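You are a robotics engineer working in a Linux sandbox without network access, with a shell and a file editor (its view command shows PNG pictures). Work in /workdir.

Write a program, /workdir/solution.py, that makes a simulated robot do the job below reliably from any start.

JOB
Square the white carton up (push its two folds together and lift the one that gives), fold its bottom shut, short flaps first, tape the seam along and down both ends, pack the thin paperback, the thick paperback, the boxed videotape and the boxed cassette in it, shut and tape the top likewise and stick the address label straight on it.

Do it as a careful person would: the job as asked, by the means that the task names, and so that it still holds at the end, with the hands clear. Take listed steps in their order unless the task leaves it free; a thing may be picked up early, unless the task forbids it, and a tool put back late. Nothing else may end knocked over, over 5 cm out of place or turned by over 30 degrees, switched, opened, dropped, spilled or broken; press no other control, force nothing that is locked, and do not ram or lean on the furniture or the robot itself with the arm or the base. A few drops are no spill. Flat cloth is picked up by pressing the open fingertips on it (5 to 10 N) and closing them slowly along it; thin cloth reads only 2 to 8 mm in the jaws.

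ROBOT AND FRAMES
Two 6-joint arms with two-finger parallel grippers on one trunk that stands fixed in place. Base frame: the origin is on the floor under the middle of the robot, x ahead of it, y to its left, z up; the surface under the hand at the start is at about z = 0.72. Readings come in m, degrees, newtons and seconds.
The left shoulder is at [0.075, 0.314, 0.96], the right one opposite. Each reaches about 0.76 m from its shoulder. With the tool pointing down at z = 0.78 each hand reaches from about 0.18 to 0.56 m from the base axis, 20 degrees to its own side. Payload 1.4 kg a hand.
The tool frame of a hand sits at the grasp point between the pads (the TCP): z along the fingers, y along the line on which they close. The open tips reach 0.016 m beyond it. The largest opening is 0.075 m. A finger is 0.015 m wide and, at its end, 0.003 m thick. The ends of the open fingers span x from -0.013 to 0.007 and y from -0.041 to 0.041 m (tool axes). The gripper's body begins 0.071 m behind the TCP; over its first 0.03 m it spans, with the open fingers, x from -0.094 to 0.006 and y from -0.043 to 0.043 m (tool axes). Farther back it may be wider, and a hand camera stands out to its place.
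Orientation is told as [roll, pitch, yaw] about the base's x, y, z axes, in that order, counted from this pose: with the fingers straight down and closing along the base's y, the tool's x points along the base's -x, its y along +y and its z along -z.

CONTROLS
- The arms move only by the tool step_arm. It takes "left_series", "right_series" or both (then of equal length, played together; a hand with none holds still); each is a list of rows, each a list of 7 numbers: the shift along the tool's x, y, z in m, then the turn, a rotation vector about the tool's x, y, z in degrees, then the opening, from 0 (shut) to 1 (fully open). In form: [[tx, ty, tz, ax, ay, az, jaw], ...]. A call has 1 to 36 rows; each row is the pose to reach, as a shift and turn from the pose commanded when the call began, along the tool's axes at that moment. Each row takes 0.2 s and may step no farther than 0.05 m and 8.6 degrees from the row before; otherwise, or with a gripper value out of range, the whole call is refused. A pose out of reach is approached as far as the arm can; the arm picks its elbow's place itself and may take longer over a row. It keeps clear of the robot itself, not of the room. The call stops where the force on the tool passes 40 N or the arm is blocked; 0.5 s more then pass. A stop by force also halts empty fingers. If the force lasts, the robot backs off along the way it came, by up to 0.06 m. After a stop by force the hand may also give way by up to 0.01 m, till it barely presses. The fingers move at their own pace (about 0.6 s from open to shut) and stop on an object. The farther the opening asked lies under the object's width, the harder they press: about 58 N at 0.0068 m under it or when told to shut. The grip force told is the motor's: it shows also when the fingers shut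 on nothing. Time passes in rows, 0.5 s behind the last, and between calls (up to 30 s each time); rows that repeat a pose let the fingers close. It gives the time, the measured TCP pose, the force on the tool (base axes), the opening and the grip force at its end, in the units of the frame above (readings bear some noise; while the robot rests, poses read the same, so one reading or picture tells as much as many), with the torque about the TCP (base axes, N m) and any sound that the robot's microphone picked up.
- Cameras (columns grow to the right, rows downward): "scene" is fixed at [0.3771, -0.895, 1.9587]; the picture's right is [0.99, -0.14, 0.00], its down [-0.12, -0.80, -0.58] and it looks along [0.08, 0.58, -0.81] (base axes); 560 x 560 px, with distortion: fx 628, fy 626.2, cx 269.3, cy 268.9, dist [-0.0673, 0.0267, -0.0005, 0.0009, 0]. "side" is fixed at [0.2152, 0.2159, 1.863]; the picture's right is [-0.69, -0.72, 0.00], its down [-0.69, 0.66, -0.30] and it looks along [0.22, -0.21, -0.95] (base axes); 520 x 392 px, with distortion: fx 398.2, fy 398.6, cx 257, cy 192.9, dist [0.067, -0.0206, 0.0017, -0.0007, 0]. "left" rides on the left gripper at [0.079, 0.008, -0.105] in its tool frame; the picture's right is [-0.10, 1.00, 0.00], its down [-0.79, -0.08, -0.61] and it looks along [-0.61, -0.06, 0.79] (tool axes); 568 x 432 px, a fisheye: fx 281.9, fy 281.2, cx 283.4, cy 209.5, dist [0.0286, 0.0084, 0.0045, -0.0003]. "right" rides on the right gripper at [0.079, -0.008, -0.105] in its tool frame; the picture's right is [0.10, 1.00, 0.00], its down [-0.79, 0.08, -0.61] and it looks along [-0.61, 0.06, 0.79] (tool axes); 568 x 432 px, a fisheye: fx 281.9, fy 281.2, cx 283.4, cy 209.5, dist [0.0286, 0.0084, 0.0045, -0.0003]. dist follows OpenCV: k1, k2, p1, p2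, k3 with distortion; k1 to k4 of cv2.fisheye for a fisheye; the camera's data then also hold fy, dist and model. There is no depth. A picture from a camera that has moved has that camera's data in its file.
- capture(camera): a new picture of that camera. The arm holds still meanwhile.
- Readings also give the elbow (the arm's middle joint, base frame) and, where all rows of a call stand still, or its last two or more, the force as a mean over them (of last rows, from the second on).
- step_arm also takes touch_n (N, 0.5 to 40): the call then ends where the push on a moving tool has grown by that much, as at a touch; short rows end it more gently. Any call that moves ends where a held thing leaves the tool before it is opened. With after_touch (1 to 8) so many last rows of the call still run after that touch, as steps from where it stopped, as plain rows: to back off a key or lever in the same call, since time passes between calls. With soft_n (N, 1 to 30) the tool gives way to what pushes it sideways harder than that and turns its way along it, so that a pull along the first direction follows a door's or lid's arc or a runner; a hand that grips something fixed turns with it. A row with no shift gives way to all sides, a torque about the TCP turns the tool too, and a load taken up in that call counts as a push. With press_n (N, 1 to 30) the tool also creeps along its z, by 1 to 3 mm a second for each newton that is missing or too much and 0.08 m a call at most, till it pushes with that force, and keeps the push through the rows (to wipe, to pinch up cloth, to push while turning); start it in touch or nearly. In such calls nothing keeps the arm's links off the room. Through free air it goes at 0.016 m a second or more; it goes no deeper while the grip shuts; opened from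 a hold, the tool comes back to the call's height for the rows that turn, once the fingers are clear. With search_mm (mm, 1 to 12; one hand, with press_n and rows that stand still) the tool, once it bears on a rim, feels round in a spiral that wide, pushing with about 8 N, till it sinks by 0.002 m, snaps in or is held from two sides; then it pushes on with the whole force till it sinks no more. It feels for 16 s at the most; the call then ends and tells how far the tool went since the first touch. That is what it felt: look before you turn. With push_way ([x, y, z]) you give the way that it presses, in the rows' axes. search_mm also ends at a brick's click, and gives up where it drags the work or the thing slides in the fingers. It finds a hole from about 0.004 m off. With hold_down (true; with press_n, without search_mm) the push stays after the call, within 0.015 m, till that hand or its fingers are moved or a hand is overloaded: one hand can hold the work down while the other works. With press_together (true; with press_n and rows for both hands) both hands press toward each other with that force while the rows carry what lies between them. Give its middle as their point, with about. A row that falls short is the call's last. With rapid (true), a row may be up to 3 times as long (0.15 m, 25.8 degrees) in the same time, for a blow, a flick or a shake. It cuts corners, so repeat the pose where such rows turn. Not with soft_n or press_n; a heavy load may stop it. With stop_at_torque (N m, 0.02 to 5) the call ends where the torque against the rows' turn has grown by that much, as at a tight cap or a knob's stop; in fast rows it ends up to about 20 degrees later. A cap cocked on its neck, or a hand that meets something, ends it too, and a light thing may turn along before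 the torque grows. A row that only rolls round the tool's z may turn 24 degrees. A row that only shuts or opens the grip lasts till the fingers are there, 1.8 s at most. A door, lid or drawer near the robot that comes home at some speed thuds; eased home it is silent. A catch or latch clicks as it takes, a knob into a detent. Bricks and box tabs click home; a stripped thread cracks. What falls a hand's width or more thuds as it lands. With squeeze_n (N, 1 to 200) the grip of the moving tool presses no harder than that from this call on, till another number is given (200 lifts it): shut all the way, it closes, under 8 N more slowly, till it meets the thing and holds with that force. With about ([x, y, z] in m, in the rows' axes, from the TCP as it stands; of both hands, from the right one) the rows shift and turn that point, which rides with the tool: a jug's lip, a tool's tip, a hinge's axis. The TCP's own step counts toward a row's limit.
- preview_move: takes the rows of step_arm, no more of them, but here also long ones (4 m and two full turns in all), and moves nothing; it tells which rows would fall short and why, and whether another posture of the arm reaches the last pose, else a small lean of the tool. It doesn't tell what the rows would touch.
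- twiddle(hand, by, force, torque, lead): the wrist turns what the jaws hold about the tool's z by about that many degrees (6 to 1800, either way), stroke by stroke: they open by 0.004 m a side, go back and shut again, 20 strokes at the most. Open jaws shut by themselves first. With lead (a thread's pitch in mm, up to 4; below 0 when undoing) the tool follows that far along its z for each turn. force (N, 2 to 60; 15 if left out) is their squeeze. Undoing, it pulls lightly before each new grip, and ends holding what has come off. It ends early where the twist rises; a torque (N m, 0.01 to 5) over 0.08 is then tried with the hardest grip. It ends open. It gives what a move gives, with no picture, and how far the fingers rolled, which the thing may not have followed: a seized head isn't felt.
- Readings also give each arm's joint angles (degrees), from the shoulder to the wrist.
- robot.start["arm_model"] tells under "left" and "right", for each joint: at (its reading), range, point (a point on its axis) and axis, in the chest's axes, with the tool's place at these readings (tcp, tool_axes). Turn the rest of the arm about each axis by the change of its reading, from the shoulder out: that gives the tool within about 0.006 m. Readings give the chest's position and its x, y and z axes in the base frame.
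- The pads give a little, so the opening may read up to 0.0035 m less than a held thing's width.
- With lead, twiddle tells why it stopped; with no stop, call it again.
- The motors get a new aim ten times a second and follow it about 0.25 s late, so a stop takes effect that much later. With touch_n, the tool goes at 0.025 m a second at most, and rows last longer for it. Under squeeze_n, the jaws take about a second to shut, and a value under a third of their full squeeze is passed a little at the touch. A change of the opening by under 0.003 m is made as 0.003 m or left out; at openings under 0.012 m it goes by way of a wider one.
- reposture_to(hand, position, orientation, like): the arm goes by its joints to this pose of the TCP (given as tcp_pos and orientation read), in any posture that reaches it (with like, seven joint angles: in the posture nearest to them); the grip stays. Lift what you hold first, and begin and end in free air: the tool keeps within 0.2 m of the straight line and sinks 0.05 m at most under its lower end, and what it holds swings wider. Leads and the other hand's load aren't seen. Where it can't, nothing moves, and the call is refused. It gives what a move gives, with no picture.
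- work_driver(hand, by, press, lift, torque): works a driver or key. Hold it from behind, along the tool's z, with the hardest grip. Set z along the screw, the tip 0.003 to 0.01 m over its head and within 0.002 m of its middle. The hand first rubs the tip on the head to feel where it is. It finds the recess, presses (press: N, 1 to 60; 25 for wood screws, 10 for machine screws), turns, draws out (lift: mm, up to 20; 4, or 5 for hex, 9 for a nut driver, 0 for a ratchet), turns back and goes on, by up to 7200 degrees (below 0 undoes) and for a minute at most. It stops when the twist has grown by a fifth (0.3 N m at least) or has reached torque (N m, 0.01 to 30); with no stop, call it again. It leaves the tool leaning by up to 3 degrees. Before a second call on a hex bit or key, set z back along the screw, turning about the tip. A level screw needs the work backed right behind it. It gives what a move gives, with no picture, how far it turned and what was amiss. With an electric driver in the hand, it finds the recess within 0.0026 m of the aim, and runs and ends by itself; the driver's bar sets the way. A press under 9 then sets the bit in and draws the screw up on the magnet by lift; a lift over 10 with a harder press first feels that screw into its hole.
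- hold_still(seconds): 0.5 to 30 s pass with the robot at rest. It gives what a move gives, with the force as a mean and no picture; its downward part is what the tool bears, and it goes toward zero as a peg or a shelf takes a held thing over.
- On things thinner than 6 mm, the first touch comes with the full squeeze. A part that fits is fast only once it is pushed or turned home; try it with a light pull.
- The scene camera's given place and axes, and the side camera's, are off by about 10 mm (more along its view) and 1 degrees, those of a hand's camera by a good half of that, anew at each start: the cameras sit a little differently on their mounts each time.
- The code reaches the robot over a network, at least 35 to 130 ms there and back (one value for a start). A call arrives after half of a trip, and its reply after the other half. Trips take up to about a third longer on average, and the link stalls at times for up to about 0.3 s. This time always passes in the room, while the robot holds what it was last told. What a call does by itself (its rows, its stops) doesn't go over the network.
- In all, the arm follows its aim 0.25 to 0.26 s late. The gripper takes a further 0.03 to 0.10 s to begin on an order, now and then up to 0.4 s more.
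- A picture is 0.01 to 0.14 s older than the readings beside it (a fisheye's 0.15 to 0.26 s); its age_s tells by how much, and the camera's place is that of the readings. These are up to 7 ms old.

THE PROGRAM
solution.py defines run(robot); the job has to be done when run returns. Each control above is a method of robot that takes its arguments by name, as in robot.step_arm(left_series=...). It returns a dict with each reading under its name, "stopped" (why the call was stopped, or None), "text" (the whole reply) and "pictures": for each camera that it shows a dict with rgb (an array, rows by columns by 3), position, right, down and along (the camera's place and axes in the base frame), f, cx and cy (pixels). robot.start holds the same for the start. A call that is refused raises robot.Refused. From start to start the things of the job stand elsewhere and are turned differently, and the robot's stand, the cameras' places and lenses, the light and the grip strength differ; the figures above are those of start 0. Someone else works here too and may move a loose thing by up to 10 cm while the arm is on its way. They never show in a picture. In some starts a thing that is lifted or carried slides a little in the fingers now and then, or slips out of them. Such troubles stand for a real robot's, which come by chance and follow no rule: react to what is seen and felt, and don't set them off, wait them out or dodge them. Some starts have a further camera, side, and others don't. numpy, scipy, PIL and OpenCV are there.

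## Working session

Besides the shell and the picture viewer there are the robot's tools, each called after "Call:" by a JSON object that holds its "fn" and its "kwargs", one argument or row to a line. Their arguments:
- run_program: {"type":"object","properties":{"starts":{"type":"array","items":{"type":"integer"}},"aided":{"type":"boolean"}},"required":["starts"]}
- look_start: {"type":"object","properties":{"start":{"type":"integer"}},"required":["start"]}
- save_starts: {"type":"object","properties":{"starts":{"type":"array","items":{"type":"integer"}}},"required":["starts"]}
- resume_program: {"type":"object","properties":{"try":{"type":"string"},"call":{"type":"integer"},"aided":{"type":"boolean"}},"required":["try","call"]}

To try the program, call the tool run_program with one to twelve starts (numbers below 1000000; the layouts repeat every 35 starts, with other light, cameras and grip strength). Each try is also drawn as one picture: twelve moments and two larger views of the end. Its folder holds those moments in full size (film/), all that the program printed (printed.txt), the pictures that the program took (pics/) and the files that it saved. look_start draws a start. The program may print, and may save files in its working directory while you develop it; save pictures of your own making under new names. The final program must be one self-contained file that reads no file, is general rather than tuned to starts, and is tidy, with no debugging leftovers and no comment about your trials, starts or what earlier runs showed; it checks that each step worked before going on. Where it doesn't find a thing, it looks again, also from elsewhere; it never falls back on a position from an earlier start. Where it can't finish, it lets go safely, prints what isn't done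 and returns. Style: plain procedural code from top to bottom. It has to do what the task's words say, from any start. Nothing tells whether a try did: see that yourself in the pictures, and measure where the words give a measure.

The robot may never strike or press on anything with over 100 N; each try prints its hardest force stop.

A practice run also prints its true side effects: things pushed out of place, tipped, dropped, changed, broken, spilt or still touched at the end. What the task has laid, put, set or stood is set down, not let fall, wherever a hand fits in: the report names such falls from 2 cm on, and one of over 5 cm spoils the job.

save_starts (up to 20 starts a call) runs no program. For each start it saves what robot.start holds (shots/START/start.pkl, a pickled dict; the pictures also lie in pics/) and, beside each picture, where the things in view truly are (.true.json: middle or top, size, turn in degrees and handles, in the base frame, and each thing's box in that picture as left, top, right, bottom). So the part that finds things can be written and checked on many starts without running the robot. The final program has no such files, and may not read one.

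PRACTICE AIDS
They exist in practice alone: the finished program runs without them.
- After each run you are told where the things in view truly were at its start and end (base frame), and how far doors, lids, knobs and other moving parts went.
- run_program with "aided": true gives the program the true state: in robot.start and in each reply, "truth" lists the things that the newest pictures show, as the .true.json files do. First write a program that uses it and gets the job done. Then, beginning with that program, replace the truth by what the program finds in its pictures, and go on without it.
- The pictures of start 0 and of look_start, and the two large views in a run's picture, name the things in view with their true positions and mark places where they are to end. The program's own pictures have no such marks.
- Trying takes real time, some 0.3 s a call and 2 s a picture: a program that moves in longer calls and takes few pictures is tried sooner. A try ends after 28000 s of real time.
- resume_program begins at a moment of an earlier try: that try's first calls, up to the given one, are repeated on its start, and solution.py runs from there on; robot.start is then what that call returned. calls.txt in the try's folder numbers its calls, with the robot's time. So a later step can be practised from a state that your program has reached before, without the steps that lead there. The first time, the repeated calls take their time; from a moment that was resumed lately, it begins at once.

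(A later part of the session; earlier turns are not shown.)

View /workdir/v/a.png

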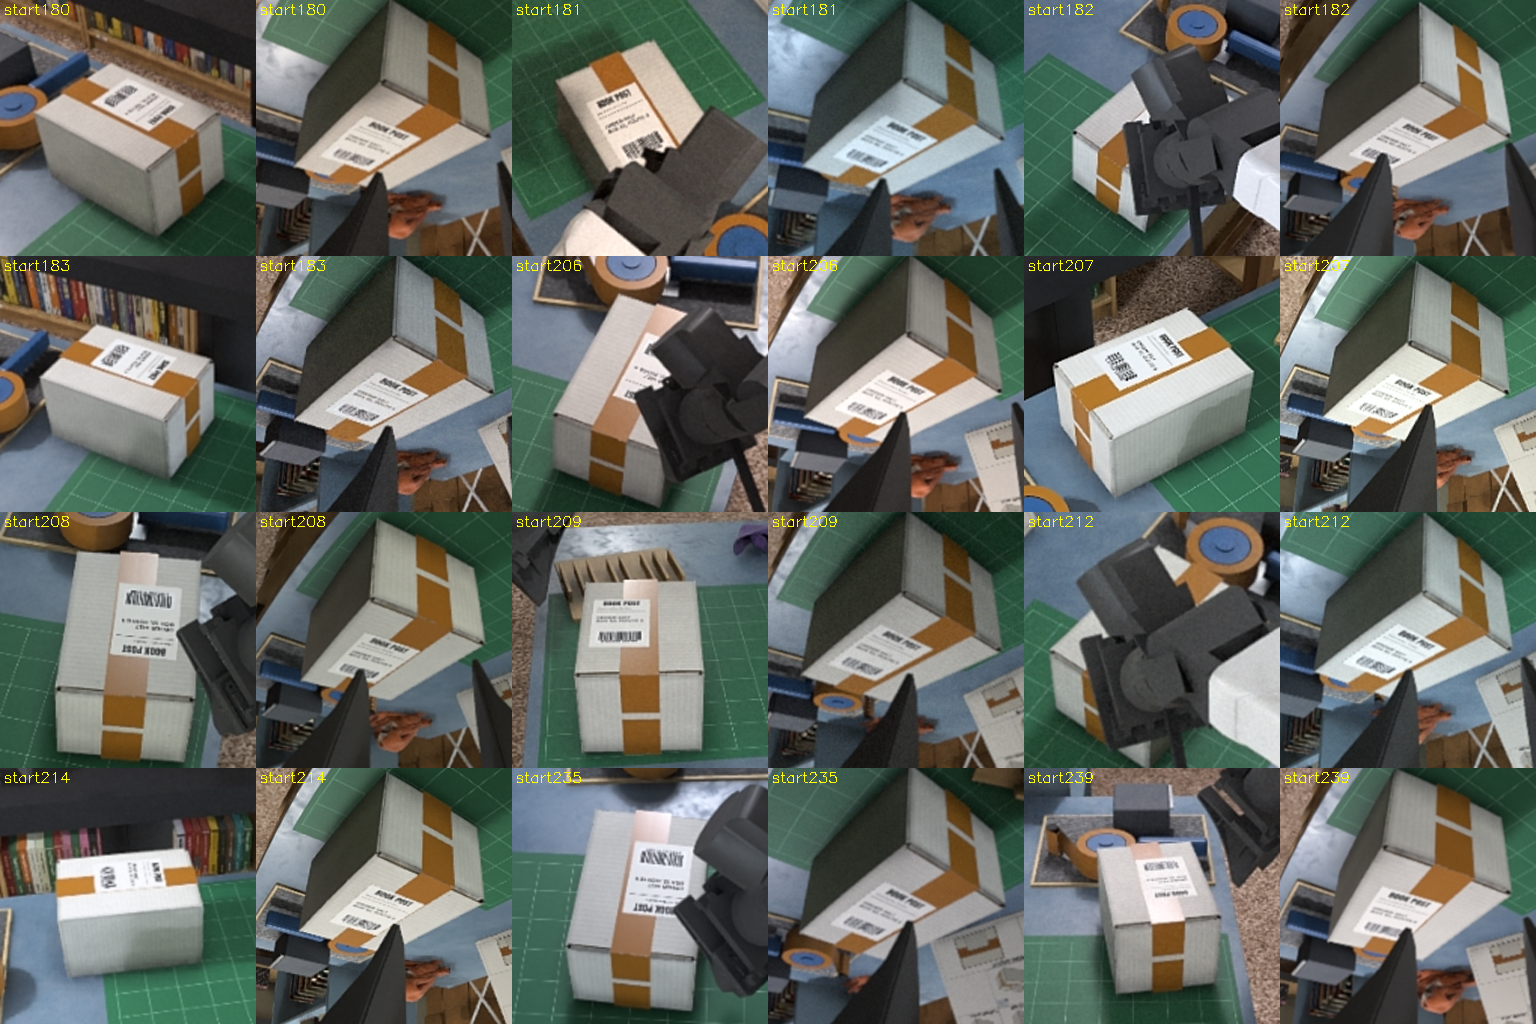

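```bash
cd /workdir && rm -rf src_136 && cp -r src src_136 && cat final.py && python3 final.py && wc -l solution.py && sed -n 1,420p solution.py
```

```text
"""builds the tidy solution.py: the sources without the debugging statements"""
import ast,re,sys
DEBUG=set("log show snap tt tg ti tl check mark report align passed".split())
text="".join(open(f'src/{n}.py').read() for n in open('src/ORDER').read().split()+['main'])
text=text.replace("        if skip(k): continue\n","")
lines=text.split("\n"); cuts=[]
for node in ast.walk(ast.parse(text)):
    if isinstance(node,ast.Expr) and isinstance(node.value,ast.Call) and getattr(node.value.func,'id','') in DEBUG:
        assert node.lineno==node.end_lineno, node.lineno
        cuts.append((node.lineno-1,node.col_offset,node.end_col_offset))
for i,a,b in sorted(cuts,reverse=True):
    l=lines[i]; head,tail=l[:a],l[b:]
    if head.strip(): lines[i]=head.rstrip().rstrip(';')+tail
    else: lines[i]=head+tail.lstrip('; ') if tail.strip() else None
text="\n".join(l for l in lines if l is not None)
text=re.sub(r"except Again as why:\n(\s+)if not","except Again:\n\\1if not",text)
tree=ast.parse(text)
used={n.id for n in ast.walk(tree) if isinstance(n,ast.Name) and isinstance(n.ctx,ast.Load)}
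print("unused:",[n.name for n in tree.body if isinstance(n,(ast.FunctionDef,ast.ClassDef)) and n.name not in used and n.name!='run'], "debug left:",used&(DEBUG|{'truth','skip','mine'}))
head=open('src/head.txt').read()
open('solution.py','w').write(head+text)
print(len((head+text).split("\n")),"lines")
unused: [] debug left: set()
2361 lines
2360 solution.py
"""Squares a carton up, shuts and tapes its bottom, packs four things in it, shuts and tapes its top and labels it."""
import functools
import math
import re
import numpy as np
import cv2
from scipy.spatial.transform import Rotation

HANDS = ("left", "right")
DOWN = np.diag([-1.0, 1.0, -1.0])
EX, EY, EZ = np.eye(3)
TABLE = 0.72
FINGER_END = np.array([0, 0, 0.016])
S = {}


class Trouble(Exception):
    """A step that can't be done."""


class Again(Trouble):
    """A step that has to be begun anew."""


class Dropped(Again):
    """A thing has slipped out of the fingers."""


def vec(*a):
    return np.array(a, float)


def unit(v):
    v = np.asarray(v, float)
    return v / np.linalg.norm(v)


def sind(a):
    return math.sin(math.radians(a))


def cosd(a):
    return math.cos(math.radians(a))


def heading(v):
    return math.degrees(math.atan2(v[1], v[0]))


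def wrapped(angle, period=360):
    return (angle + period / 2) % period - period / 2


def rot(axis, deg):
    return turned(unit(axis) * deg)


def rotvec(R):
    return np.degrees(Rotation.from_matrix(R).as_rotvec())


def turned(degrees):
    """The rotation that a rotation vector stands for."""
    return cv2.Rodrigues(np.radians(degrees))[0]


def square(M):
    """The rotation nearest to M."""
    U, _, V = np.linalg.svd(M)
    return U @ V


def axes(z, x=None, y=None):
    """Tool axes from the fingers' direction and a wish for the tool's x or y."""
    z = unit(z)
    if x is not None:
        y = unit(np.cross(z, x))
    else:
        y = unit(np.asarray(y, float) - z * np.dot(y, z))
    return np.column_stack([np.cross(y, z), y, z])


# ---------------------------------------------------------------- arm model

JOINTS = [0, 1, 3, 4, 5, 6]
UPRIGHT = vec(0, 0, 90, 0, 90, 0)
SOFT = np.degrees(1 / vec(250, 320, 300, 17, 14, 8))    # degrees by which a motor yields to 1 N m
FLEX = vec(0.07, 0.05, 0.08, 0.28, 0.7, 0.8)            # degrees by which a link then bends, unseen by the motor


def chain(points, dirs, angles, p, R):
    """Turns a tool pose and the joints themselves about the joints, from the shoulder out."""
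    T, t, new_points, new_dirs = np.eye(3), np.zeros(3), [], []
    for a, c, d in zip(dirs, points, np.radians(angles)):
        new_points.append(T @ c + t)
        new_dirs.append(T @ a)
        J = cv2.Rodrigues(a * d)[0]
        t = t + T @ (c - J @ c)
        T = T @ J
    return T @ p + t, T @ R, np.array(new_points), np.array(new_dirs)


def load_arms(start):
    chest, A = np.array(start["chest position"]), np.array(start["chest axes"]).T
    for h in HANDS:
        m = start["arm_model"][h]
        rest = chain(chest + np.array(m["point"])[JOINTS] @ A.T, [unit(A @ m["axis"][j]) for j in JOINTS],
                     UPRIGHT - np.array(m["at"])[JOINTS], chest + A @ m["tcp"], square(A @ np.array(m["tool_axes"]).T))
        S[h] = dict(rest=rest, shoulder=rest[2][0], range=np.array(m["range"])[JOINTS], offset=np.zeros(6),
                    base=(np.zeros(3), np.eye(3)))


def forward(h, q):
    """TCP, tool axes, joint points and joint axes at the joint angles q."""
    p, R, points, dirs = S[h]["rest"]
    p, R, points, dirs = chain(points, dirs, q - UPRIGHT, p, R)
    t, T = S[h]["base"]
    return T @ p + t, T @ R, points @ T.T + t, dirs @ T.T


def solve(h, p, R):
    """Joint angles for poses, and the least room (degrees) left to a joint's limit; below 0 if out of reach."""
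    tcp, R0, pts, dirs = S[h]["rest"]
    t, T = S[h]["base"]
    p, R = (p - t) @ T, T.T @ R
    side = dirs[0, 2]
    wrist = vec(pts[4, 0], pts[4, 1], pts[5, 2])
    W = p + R @ (R0.T @ (wrist - tcp)) - pts[0]
    psi = np.arctan2(W[..., 1], W[..., 0])
    M = R @ R0.T
    c, s = np.cos(psi)[..., None], np.sin(psi)[..., None]
    r0, r1, r2 = c * M[..., 0, :] + s * M[..., 1, :], c * M[..., 1, :] - s * M[..., 0, :], M[..., 2, :]
    pitch, yaw = np.arctan2(-r2[..., 0], r0[..., 0]), np.arcsin(np.clip(r1[..., 0], -1, 1))
    roll = np.arctan2(-r1[..., 2], r1[..., 1])
    link = wrist[0] - pts[3, 0]
    x = np.hypot(W[..., 0], W[..., 1]) - link * np.cos(pitch) - (pts[1, 0] - pts[0, 0])
    z = W[..., 2] + link * np.sin(pitch) - (pts[1, 2] - pts[0, 2])
    upper, fore = pts[2, 2] - pts[1, 2], (pts[3] - pts[2])[[0, 2]]
    lower = np.linalg.norm(fore)
    cos = (x * x + z * z - upper ** 2 - lower ** 2) / (2 * upper * lower)
    bend = np.arccos(np.clip(cos, -1, 1))
    q2 = np.arctan2(x, z) - np.arctan2(lower * np.sin(bend), upper + lower * np.cos(bend))
    q3 = bend + math.atan2(fore[1], fore[0])
    q = np.degrees(np.stack([side * psi, q2, q3, pitch - q2 - q3 + math.pi / 2, math.pi / 2 - side * yaw, side * roll], -1))
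    low, high = S[h]["range"].T + S[h]["offset"]
    room = np.minimum(np.minimum(q - low, high - q).min(-1), np.degrees(bend) - 20)
    return q, np.where(cos > 1, -20 - 100 * (cos - 1), room)


def droop(h, q):
    """Degrees by which the links bend under their own weight."""
    p, R, points, dirs = forward(h, q)
    torque = np.zeros(6)
    for k, weight, at in ((2, 10, points[1:3].mean(0)), (3, 9, points[2:4].mean(0)), (4, 4, points[4]), (5, 4, points[5]),
                          (6, 7, p + R @ vec(-0.03, 0, -0.09))):
        torque[:k] -= weight * (dirs[:k, 0] * (at[1] - points[:k, 1]) - dirs[:k, 1] * (at[0] - points[:k, 0]))
    return FLEX * torque


def give(h, q, force, at):
    """Degrees by which the joints give way while the hand pushes with a force at a point."""
    _, _, points, dirs = forward(h, q)
    return np.cross(dirs, at - points) @ force * (SOFT + FLEX)


# ---------------------------------------------------------------- room for a hand

def line(a, b, n, radius):
    t = np.arange(n)[:, None] / (n - 1)
    return np.append(a, radius) * (1 - t) + np.append(b, radius) * t


@functools.lru_cache(None)
def hand_balls(jaw):
    """Balls (x, y, z, radius) in the tool frame that outline the fingers and the palm."""
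    w, parts = jaw * 0.0375, []
    for s in (-1, 1):
        for x0, x1, x2 in ((0.007, 0.007, 0.005), (0.001, -0.013, -0.035), (-0.005, -0.033, -0.075)):
            parts += [line((x0, s * (w + 0.0023), 0.016), (x1, s * (w + 0.009), -0.014), 4, 0),
                      line((x1, s * (w + 0.009), -0.014), (x2, s * (w + 0.028), -0.06), 5, 0),
                      line((x0, s * w, 0.016), (x2, s * w, -0.06), 5, 0)]
    return np.vstack(parts + [line((-0.088, y, -0.08), (-0.008, y, -0.08), 5, 0.016) for y in (-0.03, 0, 0.03)])


WRIST = np.vstack([line((-0.044, 0, -0.11), (-0.044, 0, -0.19), 4, 0.032), line((0, 0, -0.124), (0.07, 0, -0.122), 6, 0.007),
                   [(0.086, 0, -0.118, 0.022)]])


def arm_balls(h, p, R, jaw, q=None):
    """Balls in the base frame that outline the hand, what it holds, and last the wrist and the arm."""
    balls = np.vstack([hand_balls(round(jaw, 1))] + S[h]["load"] + [WRIST])
    _, _, points, dirs = forward(h, solve(h, p, R)[0] if q is None else q)
    wrist, up = p + R @ vec(-0.044, 0, -0.166), dirs[4] * S[h]["rest"][3][4, 2]
    return np.vstack([np.c_[p + balls[:, :3] @ R.T, balls[:, 3]], line(wrist + 0.05 * up, wrist + 0.08 * up, 2, 0.045),
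                      line(points[3], wrist + 0.06 * up, 3, 0.04), line(points[2], points[3], 7, 0.042),
                      line(points[1], points[2], 7, 0.042)])


def box(centre, size, R=np.eye(3)):
    return np.asarray(centre, float), np.asarray(size, float) / 2, R


def gap(balls, boxes):
    """The least distance from balls to boxes; below 0 where they overlap."""
    if not boxes:
        return 1.0
    centre, half, R = (np.array(part) for part in zip(*boxes))
    q = np.abs((balls[:, :3] - centre[:, None]) @ R) - half[:, None]
    return (np.sqrt((np.maximum(q, 0) ** 2).sum(2)) + np.minimum(q.max(2), 0) - balls[:, 3]).min()


def between(a, b):
    """The least distance between two sets of balls."""
    return (np.linalg.norm(a[:, None, :3] - b[None, :, :3], axis=2) - a[:, None, 3] - b[None, :, 3]).min()


# ---------------------------------------------------------------- moving

def note(r):
    """Keeps a reply, and where the hands truly are."""
    S["last"], S["heard"] = r, S.get("heard", "") + r["text"].partition("heard:")[2]
    for h in HANDS:
        m = S[h]
        m["read"] = np.array(r[h + "_joint angles"])[JOINTS]
        m["width"], m["force"] = r[h + "_width"], np.array(r[h + "_wrist_force"])
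        m["lag"] = m.get("sent", m["read"]) - m["read"]
        place(h)
    return r


def place(h):
    m = S[h]
    m["q"] = m["read"] + m["offset"] + droop(h, m["read"]) - FLEX / SOFT * m["lag"]
    m["p"], m["R"] = forward(h, m["q"])[:2]


def stay(h):
    """Follows the robot when it makes the pose that it has reached its command."""
    m = S[h]
    m["sent"] = m["read"]
    m["aim"] = forward(h, m["read"] + m["offset"] + droop(h, m["read"]))[:2]


def renew(h):
    """Makes the pose that a hand has reached its command, so that the command is known again."""
    r = S["last"]
    try:
        r = S["robot"].reposture_to(hand=h, position=r[h + "_tcp_pos"], orientation=r[h + "_orientation"], like=r[h + "_joint angles"])
    except S["robot"].Refused:
        return
    stay(h)
    note(r)
    S[h]["unsure"] = False


def begin(robot):
    S["robot"] = robot
    S["room"] = {"table": [box((0.6, 0, TABLE - 0.05), (0.75, 2, 0.1))], "trunk": [box((-0.035, 0, 0.665), (0.41, 0.92, 0.41))]}
    S["fixed"] = [name for name in robot.start["pictures"] if name not in HANDS]
    S.update({name: {} for name in S["fixed"]})
    load_arms(robot.start)
    note(robot.start)
    for h in HANDS:
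        stay(h)
        S[h].update(jaw=min(1.0, S[h]["width"] / 0.075), load=[], weight=None, unsure=False)


def blend(a, b, t):
    return a[0] + t * (b[0] - a[0]), a[1] @ Rotation.from_rotvec(t * Rotation.from_matrix(a[1].T @ b[1]).as_rotvec()).as_matrix()


def within_reach(h, p, R, margin=4.0):
    """The axes R, rolled and pitched as little as needed for the arm to reach p."""
    q, room = solve(h, p, R)
    if room >= margin:
        return R
    low, high = S[h]["range"][5] + S[h]["offset"][5]
    q[5] = np.clip(q[5], low + margin, high - margin)
    R = forward(h, q)[1]
    pitches = np.arange(-70, 71)
    across = unit(np.cross(EZ, p - S[h]["shoulder"]))
    choices = Rotation.from_rotvec(np.radians(pitches)[:, None] * across).as_matrix() @ R
    return choices[np.argmax(np.minimum(solve(h, p, choices)[1], margin) - 0.1 * np.abs(pitches))]


def play(tracks, **options):
    """Runs rows of true (position, axes, jaw) for one or both hands."""
    for k in range(0, len(next(iter(tracks.values()))), 36):
        series, before = {}, {h: dict(S[h]) for h in tracks}
        for h, track in tracks.items():
            m = S[h]
            p0, R0 = forward(h, m["sent"])[:2]
            series[h + "_series"] = []
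            for p, R, m["jaw"] in track[k:k + 36]:
                q = solve(h, p, R)[0]
                m["sent"], m["aim"] = q - m["offset"] - droop(h, q), (p, R)
                if m["weight"]:
                    m["sent"] = m["sent"] + give(h, q, m["weight"][0] * EZ, p + R @ m["weight"][1])
                p, R = forward(h, m["sent"])[:2]
                series[h + "_series"].append(np.r_[R0.T @ (p - p0), rotvec(R0.T @ R), m["jaw"]].tolist())
        try:
            r = S["robot"].step_arm(**series, **options)
        except S["robot"].Refused:
            for h in tracks:
                S[h].update(before[h])
            raise Again("a pose is beyond an arm")
        if not r["stopped"] and "out of reach" in r["text"]:
            r["stopped"] = "out of reach"
        for h in (HANDS if "passed its limit" in r["stopped"] else tracks) if r["stopped"] else ():
            S[h]["read"] = np.array(r[h + "_joint angles"])[JOINTS]
            stay(h)
        note(r)
        for h in HANDS:
            S[h]["unsure"] |= bool(r["stopped"]) and "passed its limit" not in r["stopped"]
            if S[h]["load"] and (S[h]["width"] < 0.008 or f"({h} hand): the held thing left" in (r["stopped"] or "")):
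                S[h].update(load=[], weight=None)
                raise Dropped(f"the {h} hand lost what it held")
        if r["stopped"]:
            done = k + int(re.search(r"row (\d+)|$", r["stopped"])[1] or 36)
            if "left the tool" in r["stopped"] and done < len(track):
                return go(**{h: track[done:] for h, track in tracks.items()}, **options)
            break
    return r


def rows(ways, step, turn):
    """Cuts lists of way points, one list for each hand, into rows that are short enough."""
    now = {h: (*S[h]["aim"], S[h]["jaw"]) for h in ways}
    tracks = {h: [] for h in ways}
    for k in range(max(len(w) for w in ways.values())):
        to = {}
        for h, w in ways.items():
            given = (tuple(w[k]) + (None, None))[:3] if k < len(w) else (None, None, None)
            to[h] = tuple(old if new is None else new for old, new in zip(now[h], given))
        n = max(max(1, math.ceil(np.linalg.norm(to[h][0] - now[h][0]) / step - 1e-6),
                    math.ceil(np.linalg.norm(rotvec(now[h][1].T @ to[h][1])) / turn - 1e-6)) for h in ways)
        for h in ways:
            tracks[h] += [(*blend(now[h], to[h], (i + 1) / n), to[h][2]) for i in range(n)]
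        now = to
    return tracks


def go(left=None, right=None, step=0.03, turn=7.0, rest=0, **options):
    """Moves through lists of way points (position, axes, jaw); None keeps a part as it is."""
    ways = {h: w if isinstance(w, list) else [w] for h, w in (("left", left), ("right", right)) if w is not None}
    tracks = {h: [(p, within_reach(h, p, R), jaw) for p, R, jaw in track] for h, track in rows(ways, step, turn).items()}
    return play({h: track + track[-1:] * rest for h, track in rows(tracks, 0.047, 8.1).items()}, **options)


def other(h):
    return HANDS[1 - HANDS.index(h)]


def obstacles(*without):
    return [b for name, boxes in S["room"].items() if name not in without for b in boxes]


def route(h, goal, margin=0.025):
    """Way points to a pose along straight lines of the joints, with a detour where something is in the way."""
    widest = max(S[h]["jaw"], goal[2])
    fellow = arm_balls(other(h), *S[other(h)]["aim"], S[other(h)]["jaw"])[::2]

    def clearance(q, jaw):
        balls = arm_balls(h, *forward(h, q)[:2], jaw, q)
        return vec(*[gap(balls, boxes) for boxes in S["room"].values()], between(balls[::2], fellow) - 0.02)

    def joints(p, R, up=0.0, back=0.0):
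        p = p + up * EZ + back * unit((S[h]["shoulder"] - p) * vec(1, 1, 0))
        low, high = S[h]["range"].T + S[h]["offset"]
        return np.clip(solve(h, p, within_reach(h, p, R, 8))[0], low + 5, high - 5)

    a, b = S[h]["aim"], (goal[0], within_reach(h, *goal[:2]))
    qa, qb = solve(h, *a)[0], solve(h, *b)[0]
    ca, cb = clearance(qa, widest), clearance(qb, goal[2])
    detours = [[]]
    for up, back in ((0.04, 0), (0.08, 0), (0.08, 0.06), (0.13, 0.03), (0.13, 0.1), (0.2, 0.06), (0.2, 0.14), (0.27, 0.1)):
        ua, ub = joints(*a, up, back * 0.5), joints(*b, up, back * 0.5)
        detours += [[ub], [ua], [ua, ub], [ua, joints(*blend(a, b, 0.5), up * 1.3, back), ub]]
    best = (-1.0, None)
    for via in detours:
        stops = [qa] + via + [qb]
        path = np.vstack([np.linspace(p, q, 2 + int(np.abs(q - p).max() / 5))[1:] for p, q in zip(stops, stops[1:])])
        worst = 0.0
        for i in np.random.default_rng(0).permutation(len(path)):
            need = np.minimum(ca + 0.0006 * np.abs(path[i] - qa).max(), cb + 0.0006 * np.abs(path[i] - qb).max())
            worst = min(worst, *(clearance(path[i], widest if i < 4 else goal[2]) - np.minimum(need, margin)))
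            if worst < best[0]:
                break
        if worst > best[0]:
            best = (worst, path)
        if worst > -0.002:
            break
    return [forward(h, q)[:2] + (goal[2],) for q in best[1][:-1]] + [b + (goal[2],)]


def travel(h, goal, **options):
    """Takes a hand to a pose through free air."""
    if "passed its limit" in (go(**{h: route(h, goal)}, step=0.045, turn=8.0, **options)["stopped"] or ""):
        raise Again(f"the {h} arm met something on its way")


def finger(p, R, jaw, side=0):
    """The way point that puts the outer corner of one finger's end (side 1 or -1), or the point between both, at p."""
    return np.asarray(p) - R @ vec(0.001, side * (jaw * 0.0375 + 0.0023), 0.016), R, jaw


def finger_now(h, side=0):
    return S[h]["p"] + S[h]["R"] @ vec(0.001, side * (S[h]["width"] / 2 + 0.0023), 0.016)


def moved(way, shift, jaw=None):
    return way[0] + shift, way[1], way[2] if jaw is None else jaw


def ease(h, ways, *without):
    """How well a hand can take way points: the least of its room in the joints (3 mm a degree) and its gap to things."""
    least, boxes = 1.0, obstacles(*without)
    for p, R, jaw in ways:
        q, room = solve(h, p, R)
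        if room < 0:
```

```bash
cd /workdir && a=$(grep -n "^# -.*fold" solution.py | head -1 | cut -d: -f1); grep -n "^# ---" solution.py; awk -v a=$a 'NR>=a' solution.py | sed -n 1,370p
```

```text
83:# ---------------------------------------------------------------- arm model
166:# ---------------------------------------------------------------- room for a hand
217:# ---------------------------------------------------------------- moving
485:# ---------------------------------------------------------------- cameras
560:# ---------------------------------------------------------------- calibration
655:# ---------------------------------------------------------------- finding flat shapes
751:# ---------------------------------------------------------------- the carton
880:# ---------------------------------------------------------------- the things on the table
1025:# ---------------------------------------------------------------- squaring the carton up
1284:# ---------------------------------------------------------------- keeping track of the carton
1345:# ---------------------------------------------------------------- standing the carton up
1410:# ---------------------------------------------------------------- folding an end shut
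1592:# ---------------------------------------------------------------- handling the tape gun
1763:# ---------------------------------------------------------------- taping
1927:# ---------------------------------------------------------------- turning the carton between both hands
1995:# ---------------------------------------------------------------- taking items from the rack
2141:# ---------------------------------------------------------------- packing
2234:# ---------------------------------------------------------------- the label
2319:# ---------------------------------------------------------------- the job
# ---------------------------------------------------------------- folding an end shut

def rim_at(d=0.0, m=0.0, z=0.0):
    """A point told from the middle of the carton's upper rim, along and across the seam."""
    c = S["carton"]
    return c["at"] + c["R"] @ vec(d, m, HIGH / 2 + z)


def on_flap(k, angle, up_by, off=0.0, clear=0.0):
    hinge, along, up, out = flap(S["carton"], k, angle)
    return hinge + up_by * up + (off if k in (0, 3) else -off) * along + (CARD + clear) * out


def pinch(k, angle, lean, off, up_by, jaw):
    """The way point at which the fingers straddle a flap, leaning in its plane toward the robot."""
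    _, along, up, out = flap(S["carton"], k, angle)
    along = along if k in (0, 3) else -along
    return on_flap(k, angle, up_by, off, -CARD / 2), axes(-cosd(lean) * up - sind(lean) * along, x=cosd(lean) * along - sind(lean) * up), jaw


def tilted(yaw, along, across):
    """Tool axes that lean along and across the seam."""
    R = S["carton"]["R"]
    return axes(-R @ vec(math.tan(math.radians(along)), math.tan(math.radians(across)), 1), x=R @ rot(EZ, yaw) @ EX)


def short_pinch(k, angle, up_by=0.068, jaw=0.0):
    return pinch(k, angle, 32, -0.002, up_by, jaw)


def take_flap(h, k, ways, squeeze, needed=True):
    """Pinches a flap and tells its angle; ways gives the way points before it and round it for that angle."""
    for guess in (0, 35, 50, 15, -30, 50):
        before, there = ways(S["carton"]["flaps"][0, k])
        go(**{h: [before, there]}, step=0.02, rest=1)
        settle(times=k % 2, **{h: there})
        go(**{h: (None, None, 0)}, rest=2, squeeze_n=squeeze)
        if 0.001 < S[h]["width"] < 0.012:
            return S["carton"]["flaps"][0, k]
        go(**{h: [there] * 3 + [before]})
        S["carton"]["flaps"][0, k] = guess
        watch(*HANDS)
    if needed:
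        raise Trouble("a flap is not gripped")
    return 50


def crease_short(k):
    """The right hand bends a short flap in till it stays aslant, and keeps hold of it; one that lies in already may be missed."""
    def ways(angle):
        return short_pinch(k, angle, 0.125, 0.6), short_pinch(k, angle, jaw=0.6)
    angle = S["carton"]["flaps"][0, k]
    approach(right=ways(angle)[0])
    angle = take_flap("right", k, ways, 40, angle < 30)
    go(right=[short_pinch(k, a) for a in (10, 20, 30, 40) if a > angle] + [short_pinch(k, 50)], rest=10)
    go(right=[short_pinch(k, a) for a in (37, 24)], rest=1)
    S["carton"]["flaps"][0, k] = 24


def crease_near_flap():
    bring(WORK)
    crease_short(0)
    go(right=[short_pinch(0, 24, jaw=0.3), short_pinch(0, 24, jaw=0.6), short_pinch(0, 24, 0.125, 0.6)])


def fold_short_flaps(depth):
    """Ends with the right hand's open fingertips holding both short flaps down by this depth."""
    crease_short(2)
    watch("left")

    def push(angle, force, clear=0.0):
        way = finger(on_flap(0, angle, np.interp(angle, (30, 60, 100), (0.06, 0.056, 0.048)), 0, clear),
                     tilted(0, np.interp(angle, (30, 95), (42, 55)), 0), 0)
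        return leaning("left", way, -force * flap(S["carton"], 0, angle)[3])

    def bear(force):
        return leaning("left", finger(on_flap(0, 106, 0.044), tilted(0, 74, 0), 0), -force * EZ, rim_at(0.105))
    travel("left", push(20, 0, 0.025))
    go(left=[push(*step) for step in ((25, 0), (40, 2), (55, 3.5), (70, 4.5), (85, 5.5), (100, 6))] + [bear(6), moved(bear(13), -0.004 * EZ)], step=0.012)
    watch(flaps=(100, 0, 24, 0))

    def press(angle, lean, force, off=0.0, jaw=0.6):
        R, out = short_pinch(2, lean)[1], flap(S["carton"], 2, angle)[3]
        return leaning("right", finger(on_flap(2, angle, 0.056, off, 0.0023), R, jaw, np.sign(R[:, 1] @ flap(S["carton"], 2, lean)[3])), -force * out)
    go(right=[press(26, 24, 0, 0, jaw) for jaw in (0.2, 0.4, 0.6)] + [press(*step) for step in (
        (40, 24, 2), (55, 20, 3.5), (70, 14, 5, 0.005), (85, 7, 5, 0.01), (100, 0, 5, 0.012), (120, 0, 5, 0.012))], step=0.012, rest=15)
    watch(flaps=(100, 0, 110, 0))
    go(right=[plug(-0.006, 0.6, -0.035), plug(-0.006, 0.8, -0.018), plug(-0.006, 1, -0.003), plug(-0.006, 1, -0.002, 0.025)], step=0.008)
    watch()
    for _ in range(4):
        lack = (rim_at(-0.001) - finger_now("right")) @ S["carton"]["R"][:, 0]
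        if abs(lack) > 0.03:
            S["carton"]["flaps"][0] = 50, 0, 35, 0
            raise Again("the fingertips don't lie on both short flaps")
        if abs(lack) > 0.002:
            go(right=(S["right"]["aim"][0] + np.clip(0.7 * lack, -0.004, 0.004) * S["carton"]["R"][:, 0],), step=0.003)
    go(right=moved(S["right"]["aim"] + (1,), (0.006 - depth) * EZ))
    go(left=[moved(bear(0), 0.02 * EZ), finger(rim_at(0.1, 0, 0.04), tilted(0, 55, 0), 0), finger(rim_at(0.16, 0, 0.05), tilted(0, 55, 0), 0)])
    watch()


def plug(z, jaw=1.0, d=0.0, m=0.018):
    return finger(rim_at(d, m, z), tilted(90, 0, 22), jaw)


def crease_long(k, plugged=False):
    """Bends a long flap over the short ones till it stays aslant; a right hand that holds these down draws out meanwhile."""
    lean = next((lean for lean in (76, 73, 70) if solve("left", *pinch(k, 78, lean, 0.104, 0.058, 0)[:2])[1] > 0), 67)

    def way(angle, jaw=0.0, off=0.104):
        return pinch(k, angle, lean, off, 0.058, jaw)

    def bend(*angles):
        """Bends the flap on. Where it meets a short flap, it wedges the fingers apart, and is let go."""
        reply = go(left=[way(a) for a in angles], rest=1)
        if reply["stopped"] or S["left"]["width"] > 0.0038:
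            go(left=[way(15), way(0), way(0, 0.5), way(0, 0.5), way(0, 0.5, 0.17)])
            S["carton"]["flaps"][0, [0, 2, k]] = 50, 50, 0
            raise Again("a short flap has sprung up")
    if not plugged:
        approach(left=way(S["carton"]["flaps"][0, k], 0.5, 0.17))
    angle = take_flap("left", k, lambda a: (way(a, 0.5, 0.17), way(a, 0.5)), 200)
    if plugged:
        try:
            bend(10, 20)
            bend(30, 40, 54)
        finally:
            go(right=[plug(0), plug(0.03, 0.5, 0, 0.024), plug(0.1, 0, 0, 0.048)])
        aside("right")
        angle = 54
    bend(*[a for a in (10, 20, 30, 40, 54, 62, 70) if a > angle], 78)
    note(S["robot"].hold_still(seconds=15))
    go(left=[way(a) for a in (66, 55, 44)] + [way(44, 0.4)] * 2 + [way(44, 0.4, 0.175)])
    S["carton"]["flaps"][0, [0, 2, k]] = 88, 88, 40
    put_carton(S["carton"])


def fold_three_flaps(depth):
    bring(WORK, 0.03, 7)
    fold_short_flaps(depth)
    crease_long(3, True)


def crease_last_flap():
    if "parking" not in S:
        S["parking"] = parking()
    bring(TAPING, 0.04, 10, room_to_tape)
    S["carton"]["flaps"][0, 1] = 0
    crease_long(1)


def crease_long_flaps():
    """Creases the long flaps till both lean in so far that one open hand spans the gap."""
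    for least in (34, 33, 31, 29):
        bring(TAPING, 0.04, 10, room_to_tape)
        k = min((1, 3), key=lambda k: S["carton"]["flaps"][0, k])
        if S["carton"]["flaps"][0, k] > least:
            return
        crease_long(k)
    raise Trouble("a long flap doesn't stay bent")


def hold_shut():
    crease_long_flaps()
    approach(left=on_both(44, 0 * EZ, 0.055, 0.15))
    go(left=on_both(44, 0 * EZ, 0.055))
    reach_to("left", on_both(44, 0 * EZ, 0.02), 1)
    go(left=[on_both(angle, -force * EZ) for angle, force in ((44, 0), (55, 4), (66, 9), (78, 14), (90, 18))], step=0.012)
    watch("right", flaps=(90, 88, 90, 88))
    _, across, height = (finger_now("left") - rim_at()) @ S["carton"]["R"]
    if abs(across) > 0.006 or height > 0.012:
        go(left=[on_both(44, 0 * EZ), on_both(44, 0 * EZ, 0.055)])
        S["carton"]["flaps"][0, 1::2] = 40
        raise Again("the long flaps are not both held down")


def on_both(angle, force, above=0.0, d=0.05):
    """The left hand with a fingertip on each long flap."""
    jaw = min(1.0, (0.0768 - 0.053 * sind(angle)) / 0.04)
    return leaning("left", finger(rim_at(d, 0, 0.053 * cosd(angle) + 0.003 + above), tilted(0, 60, 0), jaw), force)


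# ---------------------------------------------------------------- handling the tape gun

ROLL, ROLLER = vec(0.13, 0.027, 0.0235), vec(0.234, -0.033, 0.002)
GUN_BALLS = np.vstack([line((-0.05, 0, 0), (0.05, 0, 0), 6, 0.014), line((0.16, -0.02, 0), (0.228, -0.022, 0), 4, 0.025)]
                      + [[0.129 + 0.025 * cosd(a), 0.027 + 0.025 * sind(a), 0, 0.029] for a in range(0, 360, 45)])


def gun_grip(x, slope, side):
    """A hand's pose in the gun's frame; side is -1 where the hand's camera is over the tape roll."""
    return vec(x, 0, -0.004), axes((cosd(slope), 0, -sind(slope)), y=side * EY)


PLAIN_GRIP, TAPING_GRIP = gun_grip(0.018, 90, 1), gun_grip(0.04, 88, -1)


def over_gun(spot, grip, lift=0.0, jaw=0.0):
    R = rot(EZ, spot[1])
    return spot[0] + R @ grip[0] + (HANDLE - TABLE + lift) * EZ, R @ grip[1], jaw


def gun_balls(spot, lift=0.0):
    return np.c_[GUN_BALLS[:, :3] @ rot(EZ, spot[1]).T + spot[0] + (HANDLE - TABLE + lift) * EZ, GUN_BALLS[:, 3]]


def parking():
    """A place on the board where the gun lies turned so far that the hand can also take it the other way round."""
    board, things = S["board"], obstacles("table", "gun", "board")

    def spot(x):
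        return beside(board, x[0], x[1]), board[1] + x[2]

    def merit(x):
        rests = vec((0.1, 0.02), (0.15, 0.02)) @ rot(EZ, x[2])[:2, :2].T + x[:2]
        ways = [over_gun(spot(x), grip, lift, 0.6) for grip in (PLAIN_GRIP, TAPING_GRIP) for lift in (0, 0.06)]
        return min(gap(gun_balls(spot(x)), things), ease("right", ways, "table", "gun", "board"), (vec(0.165, 0.13) - np.abs(rests)).min(),
                   0.02 if x[2] > 0 else 0.015)
    starts = [(x, y, yaw) for x, y in ((-0.19, -0.03), (-0.19, 0.0), (-0.17, 0.02)) for yaw in (35, 50, 65, 80)]
    starts += [(x, y, yaw) for x, y in ((0, 0.1), (0.04, 0.1), (-0.04, 0.12)) for yaw in (-50, -65, -80)]
    x, room = search(merit, starts, (0.015, 0.015, 6), 200)
    return spot(x)


def gun_load(at, R):
    return np.c_[(GUN_BALLS[:, :3] - at) @ R, GUN_BALLS[:, 3]]


def hold_gun(at, R):
    """Notes the hand's pose in the frame of the gun that it holds."""
    S["grip"] = at, R
    S["right"].update(load=[gun_load(at, R)], weight=(4.5, (vec(0.11, 0.01, 0) - at) @ R))


def see_gun():
    """Notes how far the gun has slid and tipped in the fingers, by the edges of its tape roll in the hand's camera."""
    cam, hand, (at, R) = unmasked(look("right")), S["right"], S["grip"]
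    warm = np.clip(cv2.GaussianBlur(paint(cam, "warm"), (0, 0), 1.5), 0, 0.7)
    rings = ROLL + vec(0.0392, 0.0368, 0.0548, 0.0572)[:, None, None] * np.array([(cosd(a), sind(a), 0) for a in range(100, 261, 4)])

    def merit(x):
        values, seen = sample(cam, warm, project(cam, hand["p"] + (rings - at - (x[0], x[1], 0)) @ rot(EY, x[2]) @ R @ hand["R"].T))
        return ((values[::2] - values[1::2]) * (seen[::2] & seen[1::2])).mean()
    x, contrast = search(merit, [(x / 1000, 0, pitch) for x in range(-24, 9, 2) for pitch in range(-24, 7, 2)], (0.001, 0.001, 0.7), 200)
    if contrast > 0.2:
        hold_gun(at + x[0] * EX, rot(EY, x[2]) @ R)


def room_at_gun(spot, grip):
    return ease("right", [over_gun(spot, grip, lift, 0.64) for lift in (0, 0.04)], "table", "board", "gun")


def drag_gun(shift):
    """Slides the gun with the fingertips pressed on the middle of its tape roll."""
    hub, R = beside(S["gun"], *ROLL[:2], 0.786 - TABLE), rot(EZ, S["gun"][1]) @ rot(EY, -15) @ DOWN
    travel("right", finger(hub + 0.03 * EZ, R, 0))
    reach_to("right", finger(hub + 0.008 * EZ, R, 0))
    go(right=[leaning("right", finger(hub + part * shift, R, 0), 8 * part * unit(shift) - 12 * EZ) for part in (0, 0.3, 1)], step=0.008, rest=1)
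    go(right=[(S["right"]["p"], R), (S["right"]["p"] + 0.05 * EZ,)])
    put("gun", (S["gun"][0] + shift, S["gun"][1]))


def take_gun(grip):
    """Grips the gun's handle, and notes how the gun lies in the hand."""
    hand = S["right"]
    for _ in range(6):
        old = S["gun"]
        travel("right", over_gun(old, grip, 0.1, 1.0), rest=1)
        put("gun", spot_of("gun", pictures("right"), old[0], 0.12, old[1], 40, ["right"]))
        at, yaw = spot = S["gun"]
        if grip is TAPING_GRIP and room_at_gun(spot, grip) < 0:
            raise Again("the tape gun lies the wrong way")
        if np.linalg.norm(at - old[0]) > 0.02 or abs(wrapped(yaw - old[1])) > 8:
            continue
        if room_at_gun(spot, grip) < 0:
            drag_gun(max((rot(EZ, a) @ vec(0.03, 0, 0) for a in range(0, 360, 30)), key=lambda shift: room_at_gun((at + shift, yaw), grip)))
            continue
        for lift in (0.04, 0.0):
            reach_to("right", over_gun(spot, grip, lift, 0.64))
        go(right=(None, None, 0), rest=2, squeeze_n=200)
        x, _, z = (hand["p"] - at - (HANDLE - TABLE) * EZ) @ rot(EZ, yaw)
        if 0.016 < hand["width"] < 0.028 and z < 0.006:
            hold_gun(vec(x, 0, z), axes((hand["R"][:, 2] @ rot(EZ, yaw)) * vec(1, 0, 1), y=grip[1][:, 1]))
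            S.setdefault("gun's place", spot)
            del S["room"]["gun"]
            return
        let_go("right", 0.6, 0.08 * EZ)
    raise Trouble("the tape gun is not gripped")


def lay_gun(spot):
    go(right=[over_gun(spot, S["grip"], 0.025), over_gun(spot, S["grip"], -0.002)], step=0.008, rest=1)
    let_go("right", 0.6, 0.1 * EZ)
    put("gun", spot)


def park_held_gun():
    see_gun()
    travel("right", over_gun(S["parking"], S["grip"], 0.07), rest=1)
    see_gun()
    lay_gun(S["parking"])


def shift_gun(to):
    """Carries the gun from where it lies to another place on the board."""
    take_gun(PLAIN_GRIP)
    at, yaw = S["gun"]
    spots = [(at + t * (to[0] - at), yaw + t * wrapped(to[1] - yaw)) for t in np.linspace(0, 1, 7)]
    lift = max((0.025, 0.09), key=lambda z: min(ease("right", [over_gun(spot, S["grip"], z) for spot in spots[1:-1]], "table", "board"), 0.008))
    go(right=[over_gun(spot, S["grip"], lift) for spot in spots], step=0.02)
    lay_gun(to)


def find_fallen_gun(near):
    """Finds the gun near a point. If its handle has come to rest on the label feeder, it is lifted off and laid flat."""
    for _ in range(4):
        aside("right")
        cams = pictures() + [view("right", near, least=0.38)]
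        flat, propped = (contrast_at(cams, shapes, near, 0.25, np.arange(-180, 180, 4), 0.004) for shapes in (GUN, PROPPED_GUN))
        if propped[2] < max(flat[2], 0.65):
            break
        spot, S["grip"] = (propped[0] + 0.07 * EZ, propped[1]), PLAIN_GRIP
        put("gun", spot)
        travel("right", over_gun(spot, PLAIN_GRIP, 0.08, 1.0))
        reach_to("right", over_gun(spot, PLAIN_GRIP, 0, 1.0))
        go(right=(None, None, 0), rest=2, squeeze_n=200)
        go(right=[over_gun(spot, PLAIN_GRIP, 0.03), over_gun(S["parking"], PLAIN_GRIP, 0.1)], step=0.02)
        lay_gun(S["parking"])
    put("gun", spot_of("gun", cams, near, 0.25, hands=["right"]))


def recover_gun():
    """Lays the gun down if it is still held, or looks for it below the hand from which it has slipped."""
    if S["right"]["load"]:
        park_held_gun()
    if "gun" not in S["room"]:
        hand, (at, R) = S["right"], S["grip"]
        find_fallen_gun((hand["p"] - hand["R"] @ R.T @ at) * vec(1, 1, 0) + TABLE * EZ)


def park_gun():
    recover_gun()
    if room_at_gun(S["gun"], TAPING_GRIP) < 0.003:
        shift_gun(S["parking"])


def return_gun():
    recover_gun()
    at, yaw = S["gun's place"]
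    if np.linalg.norm(S["gun"][0] - at) > 0.015 or abs(wrapped(S["gun"][1] - yaw)) > 8:
        shift_gun((at, yaw))


# ---------------------------------------------------------------- taping

ON_WALL, ON_TOP = LONG / 2 + CARD + 0.012, CARD + 0.012


def gun_way(d, z, slant, grip=None):
    """The way point that puts the roller's middle at a point by the rim; the handle leans by slant along the seam."""
    (seam, _, up), grip = S["carton"]["R"].T, grip or S["grip"]
    x, y = -up * cosd(slant) - seam * sind(slant), -seam * cosd(slant) + up * sind(slant)
    R = np.column_stack([x, y, np.cross(x, y)])
    return rim_at(d, 0, z) + R @ (grip[0] - ROLLER), R @ grip[1], 0.0


def roller_now():
    hand, c = S["right"], S["carton"]
    return (hand["p"] + hand["R"] @ S["grip"][1].T @ (ROLLER - S["grip"][0]) - rim_at()) @ c["R"]
```

```bash
cd /workdir && cp solution.py tidy_137.py
```

```text
(no output)
```

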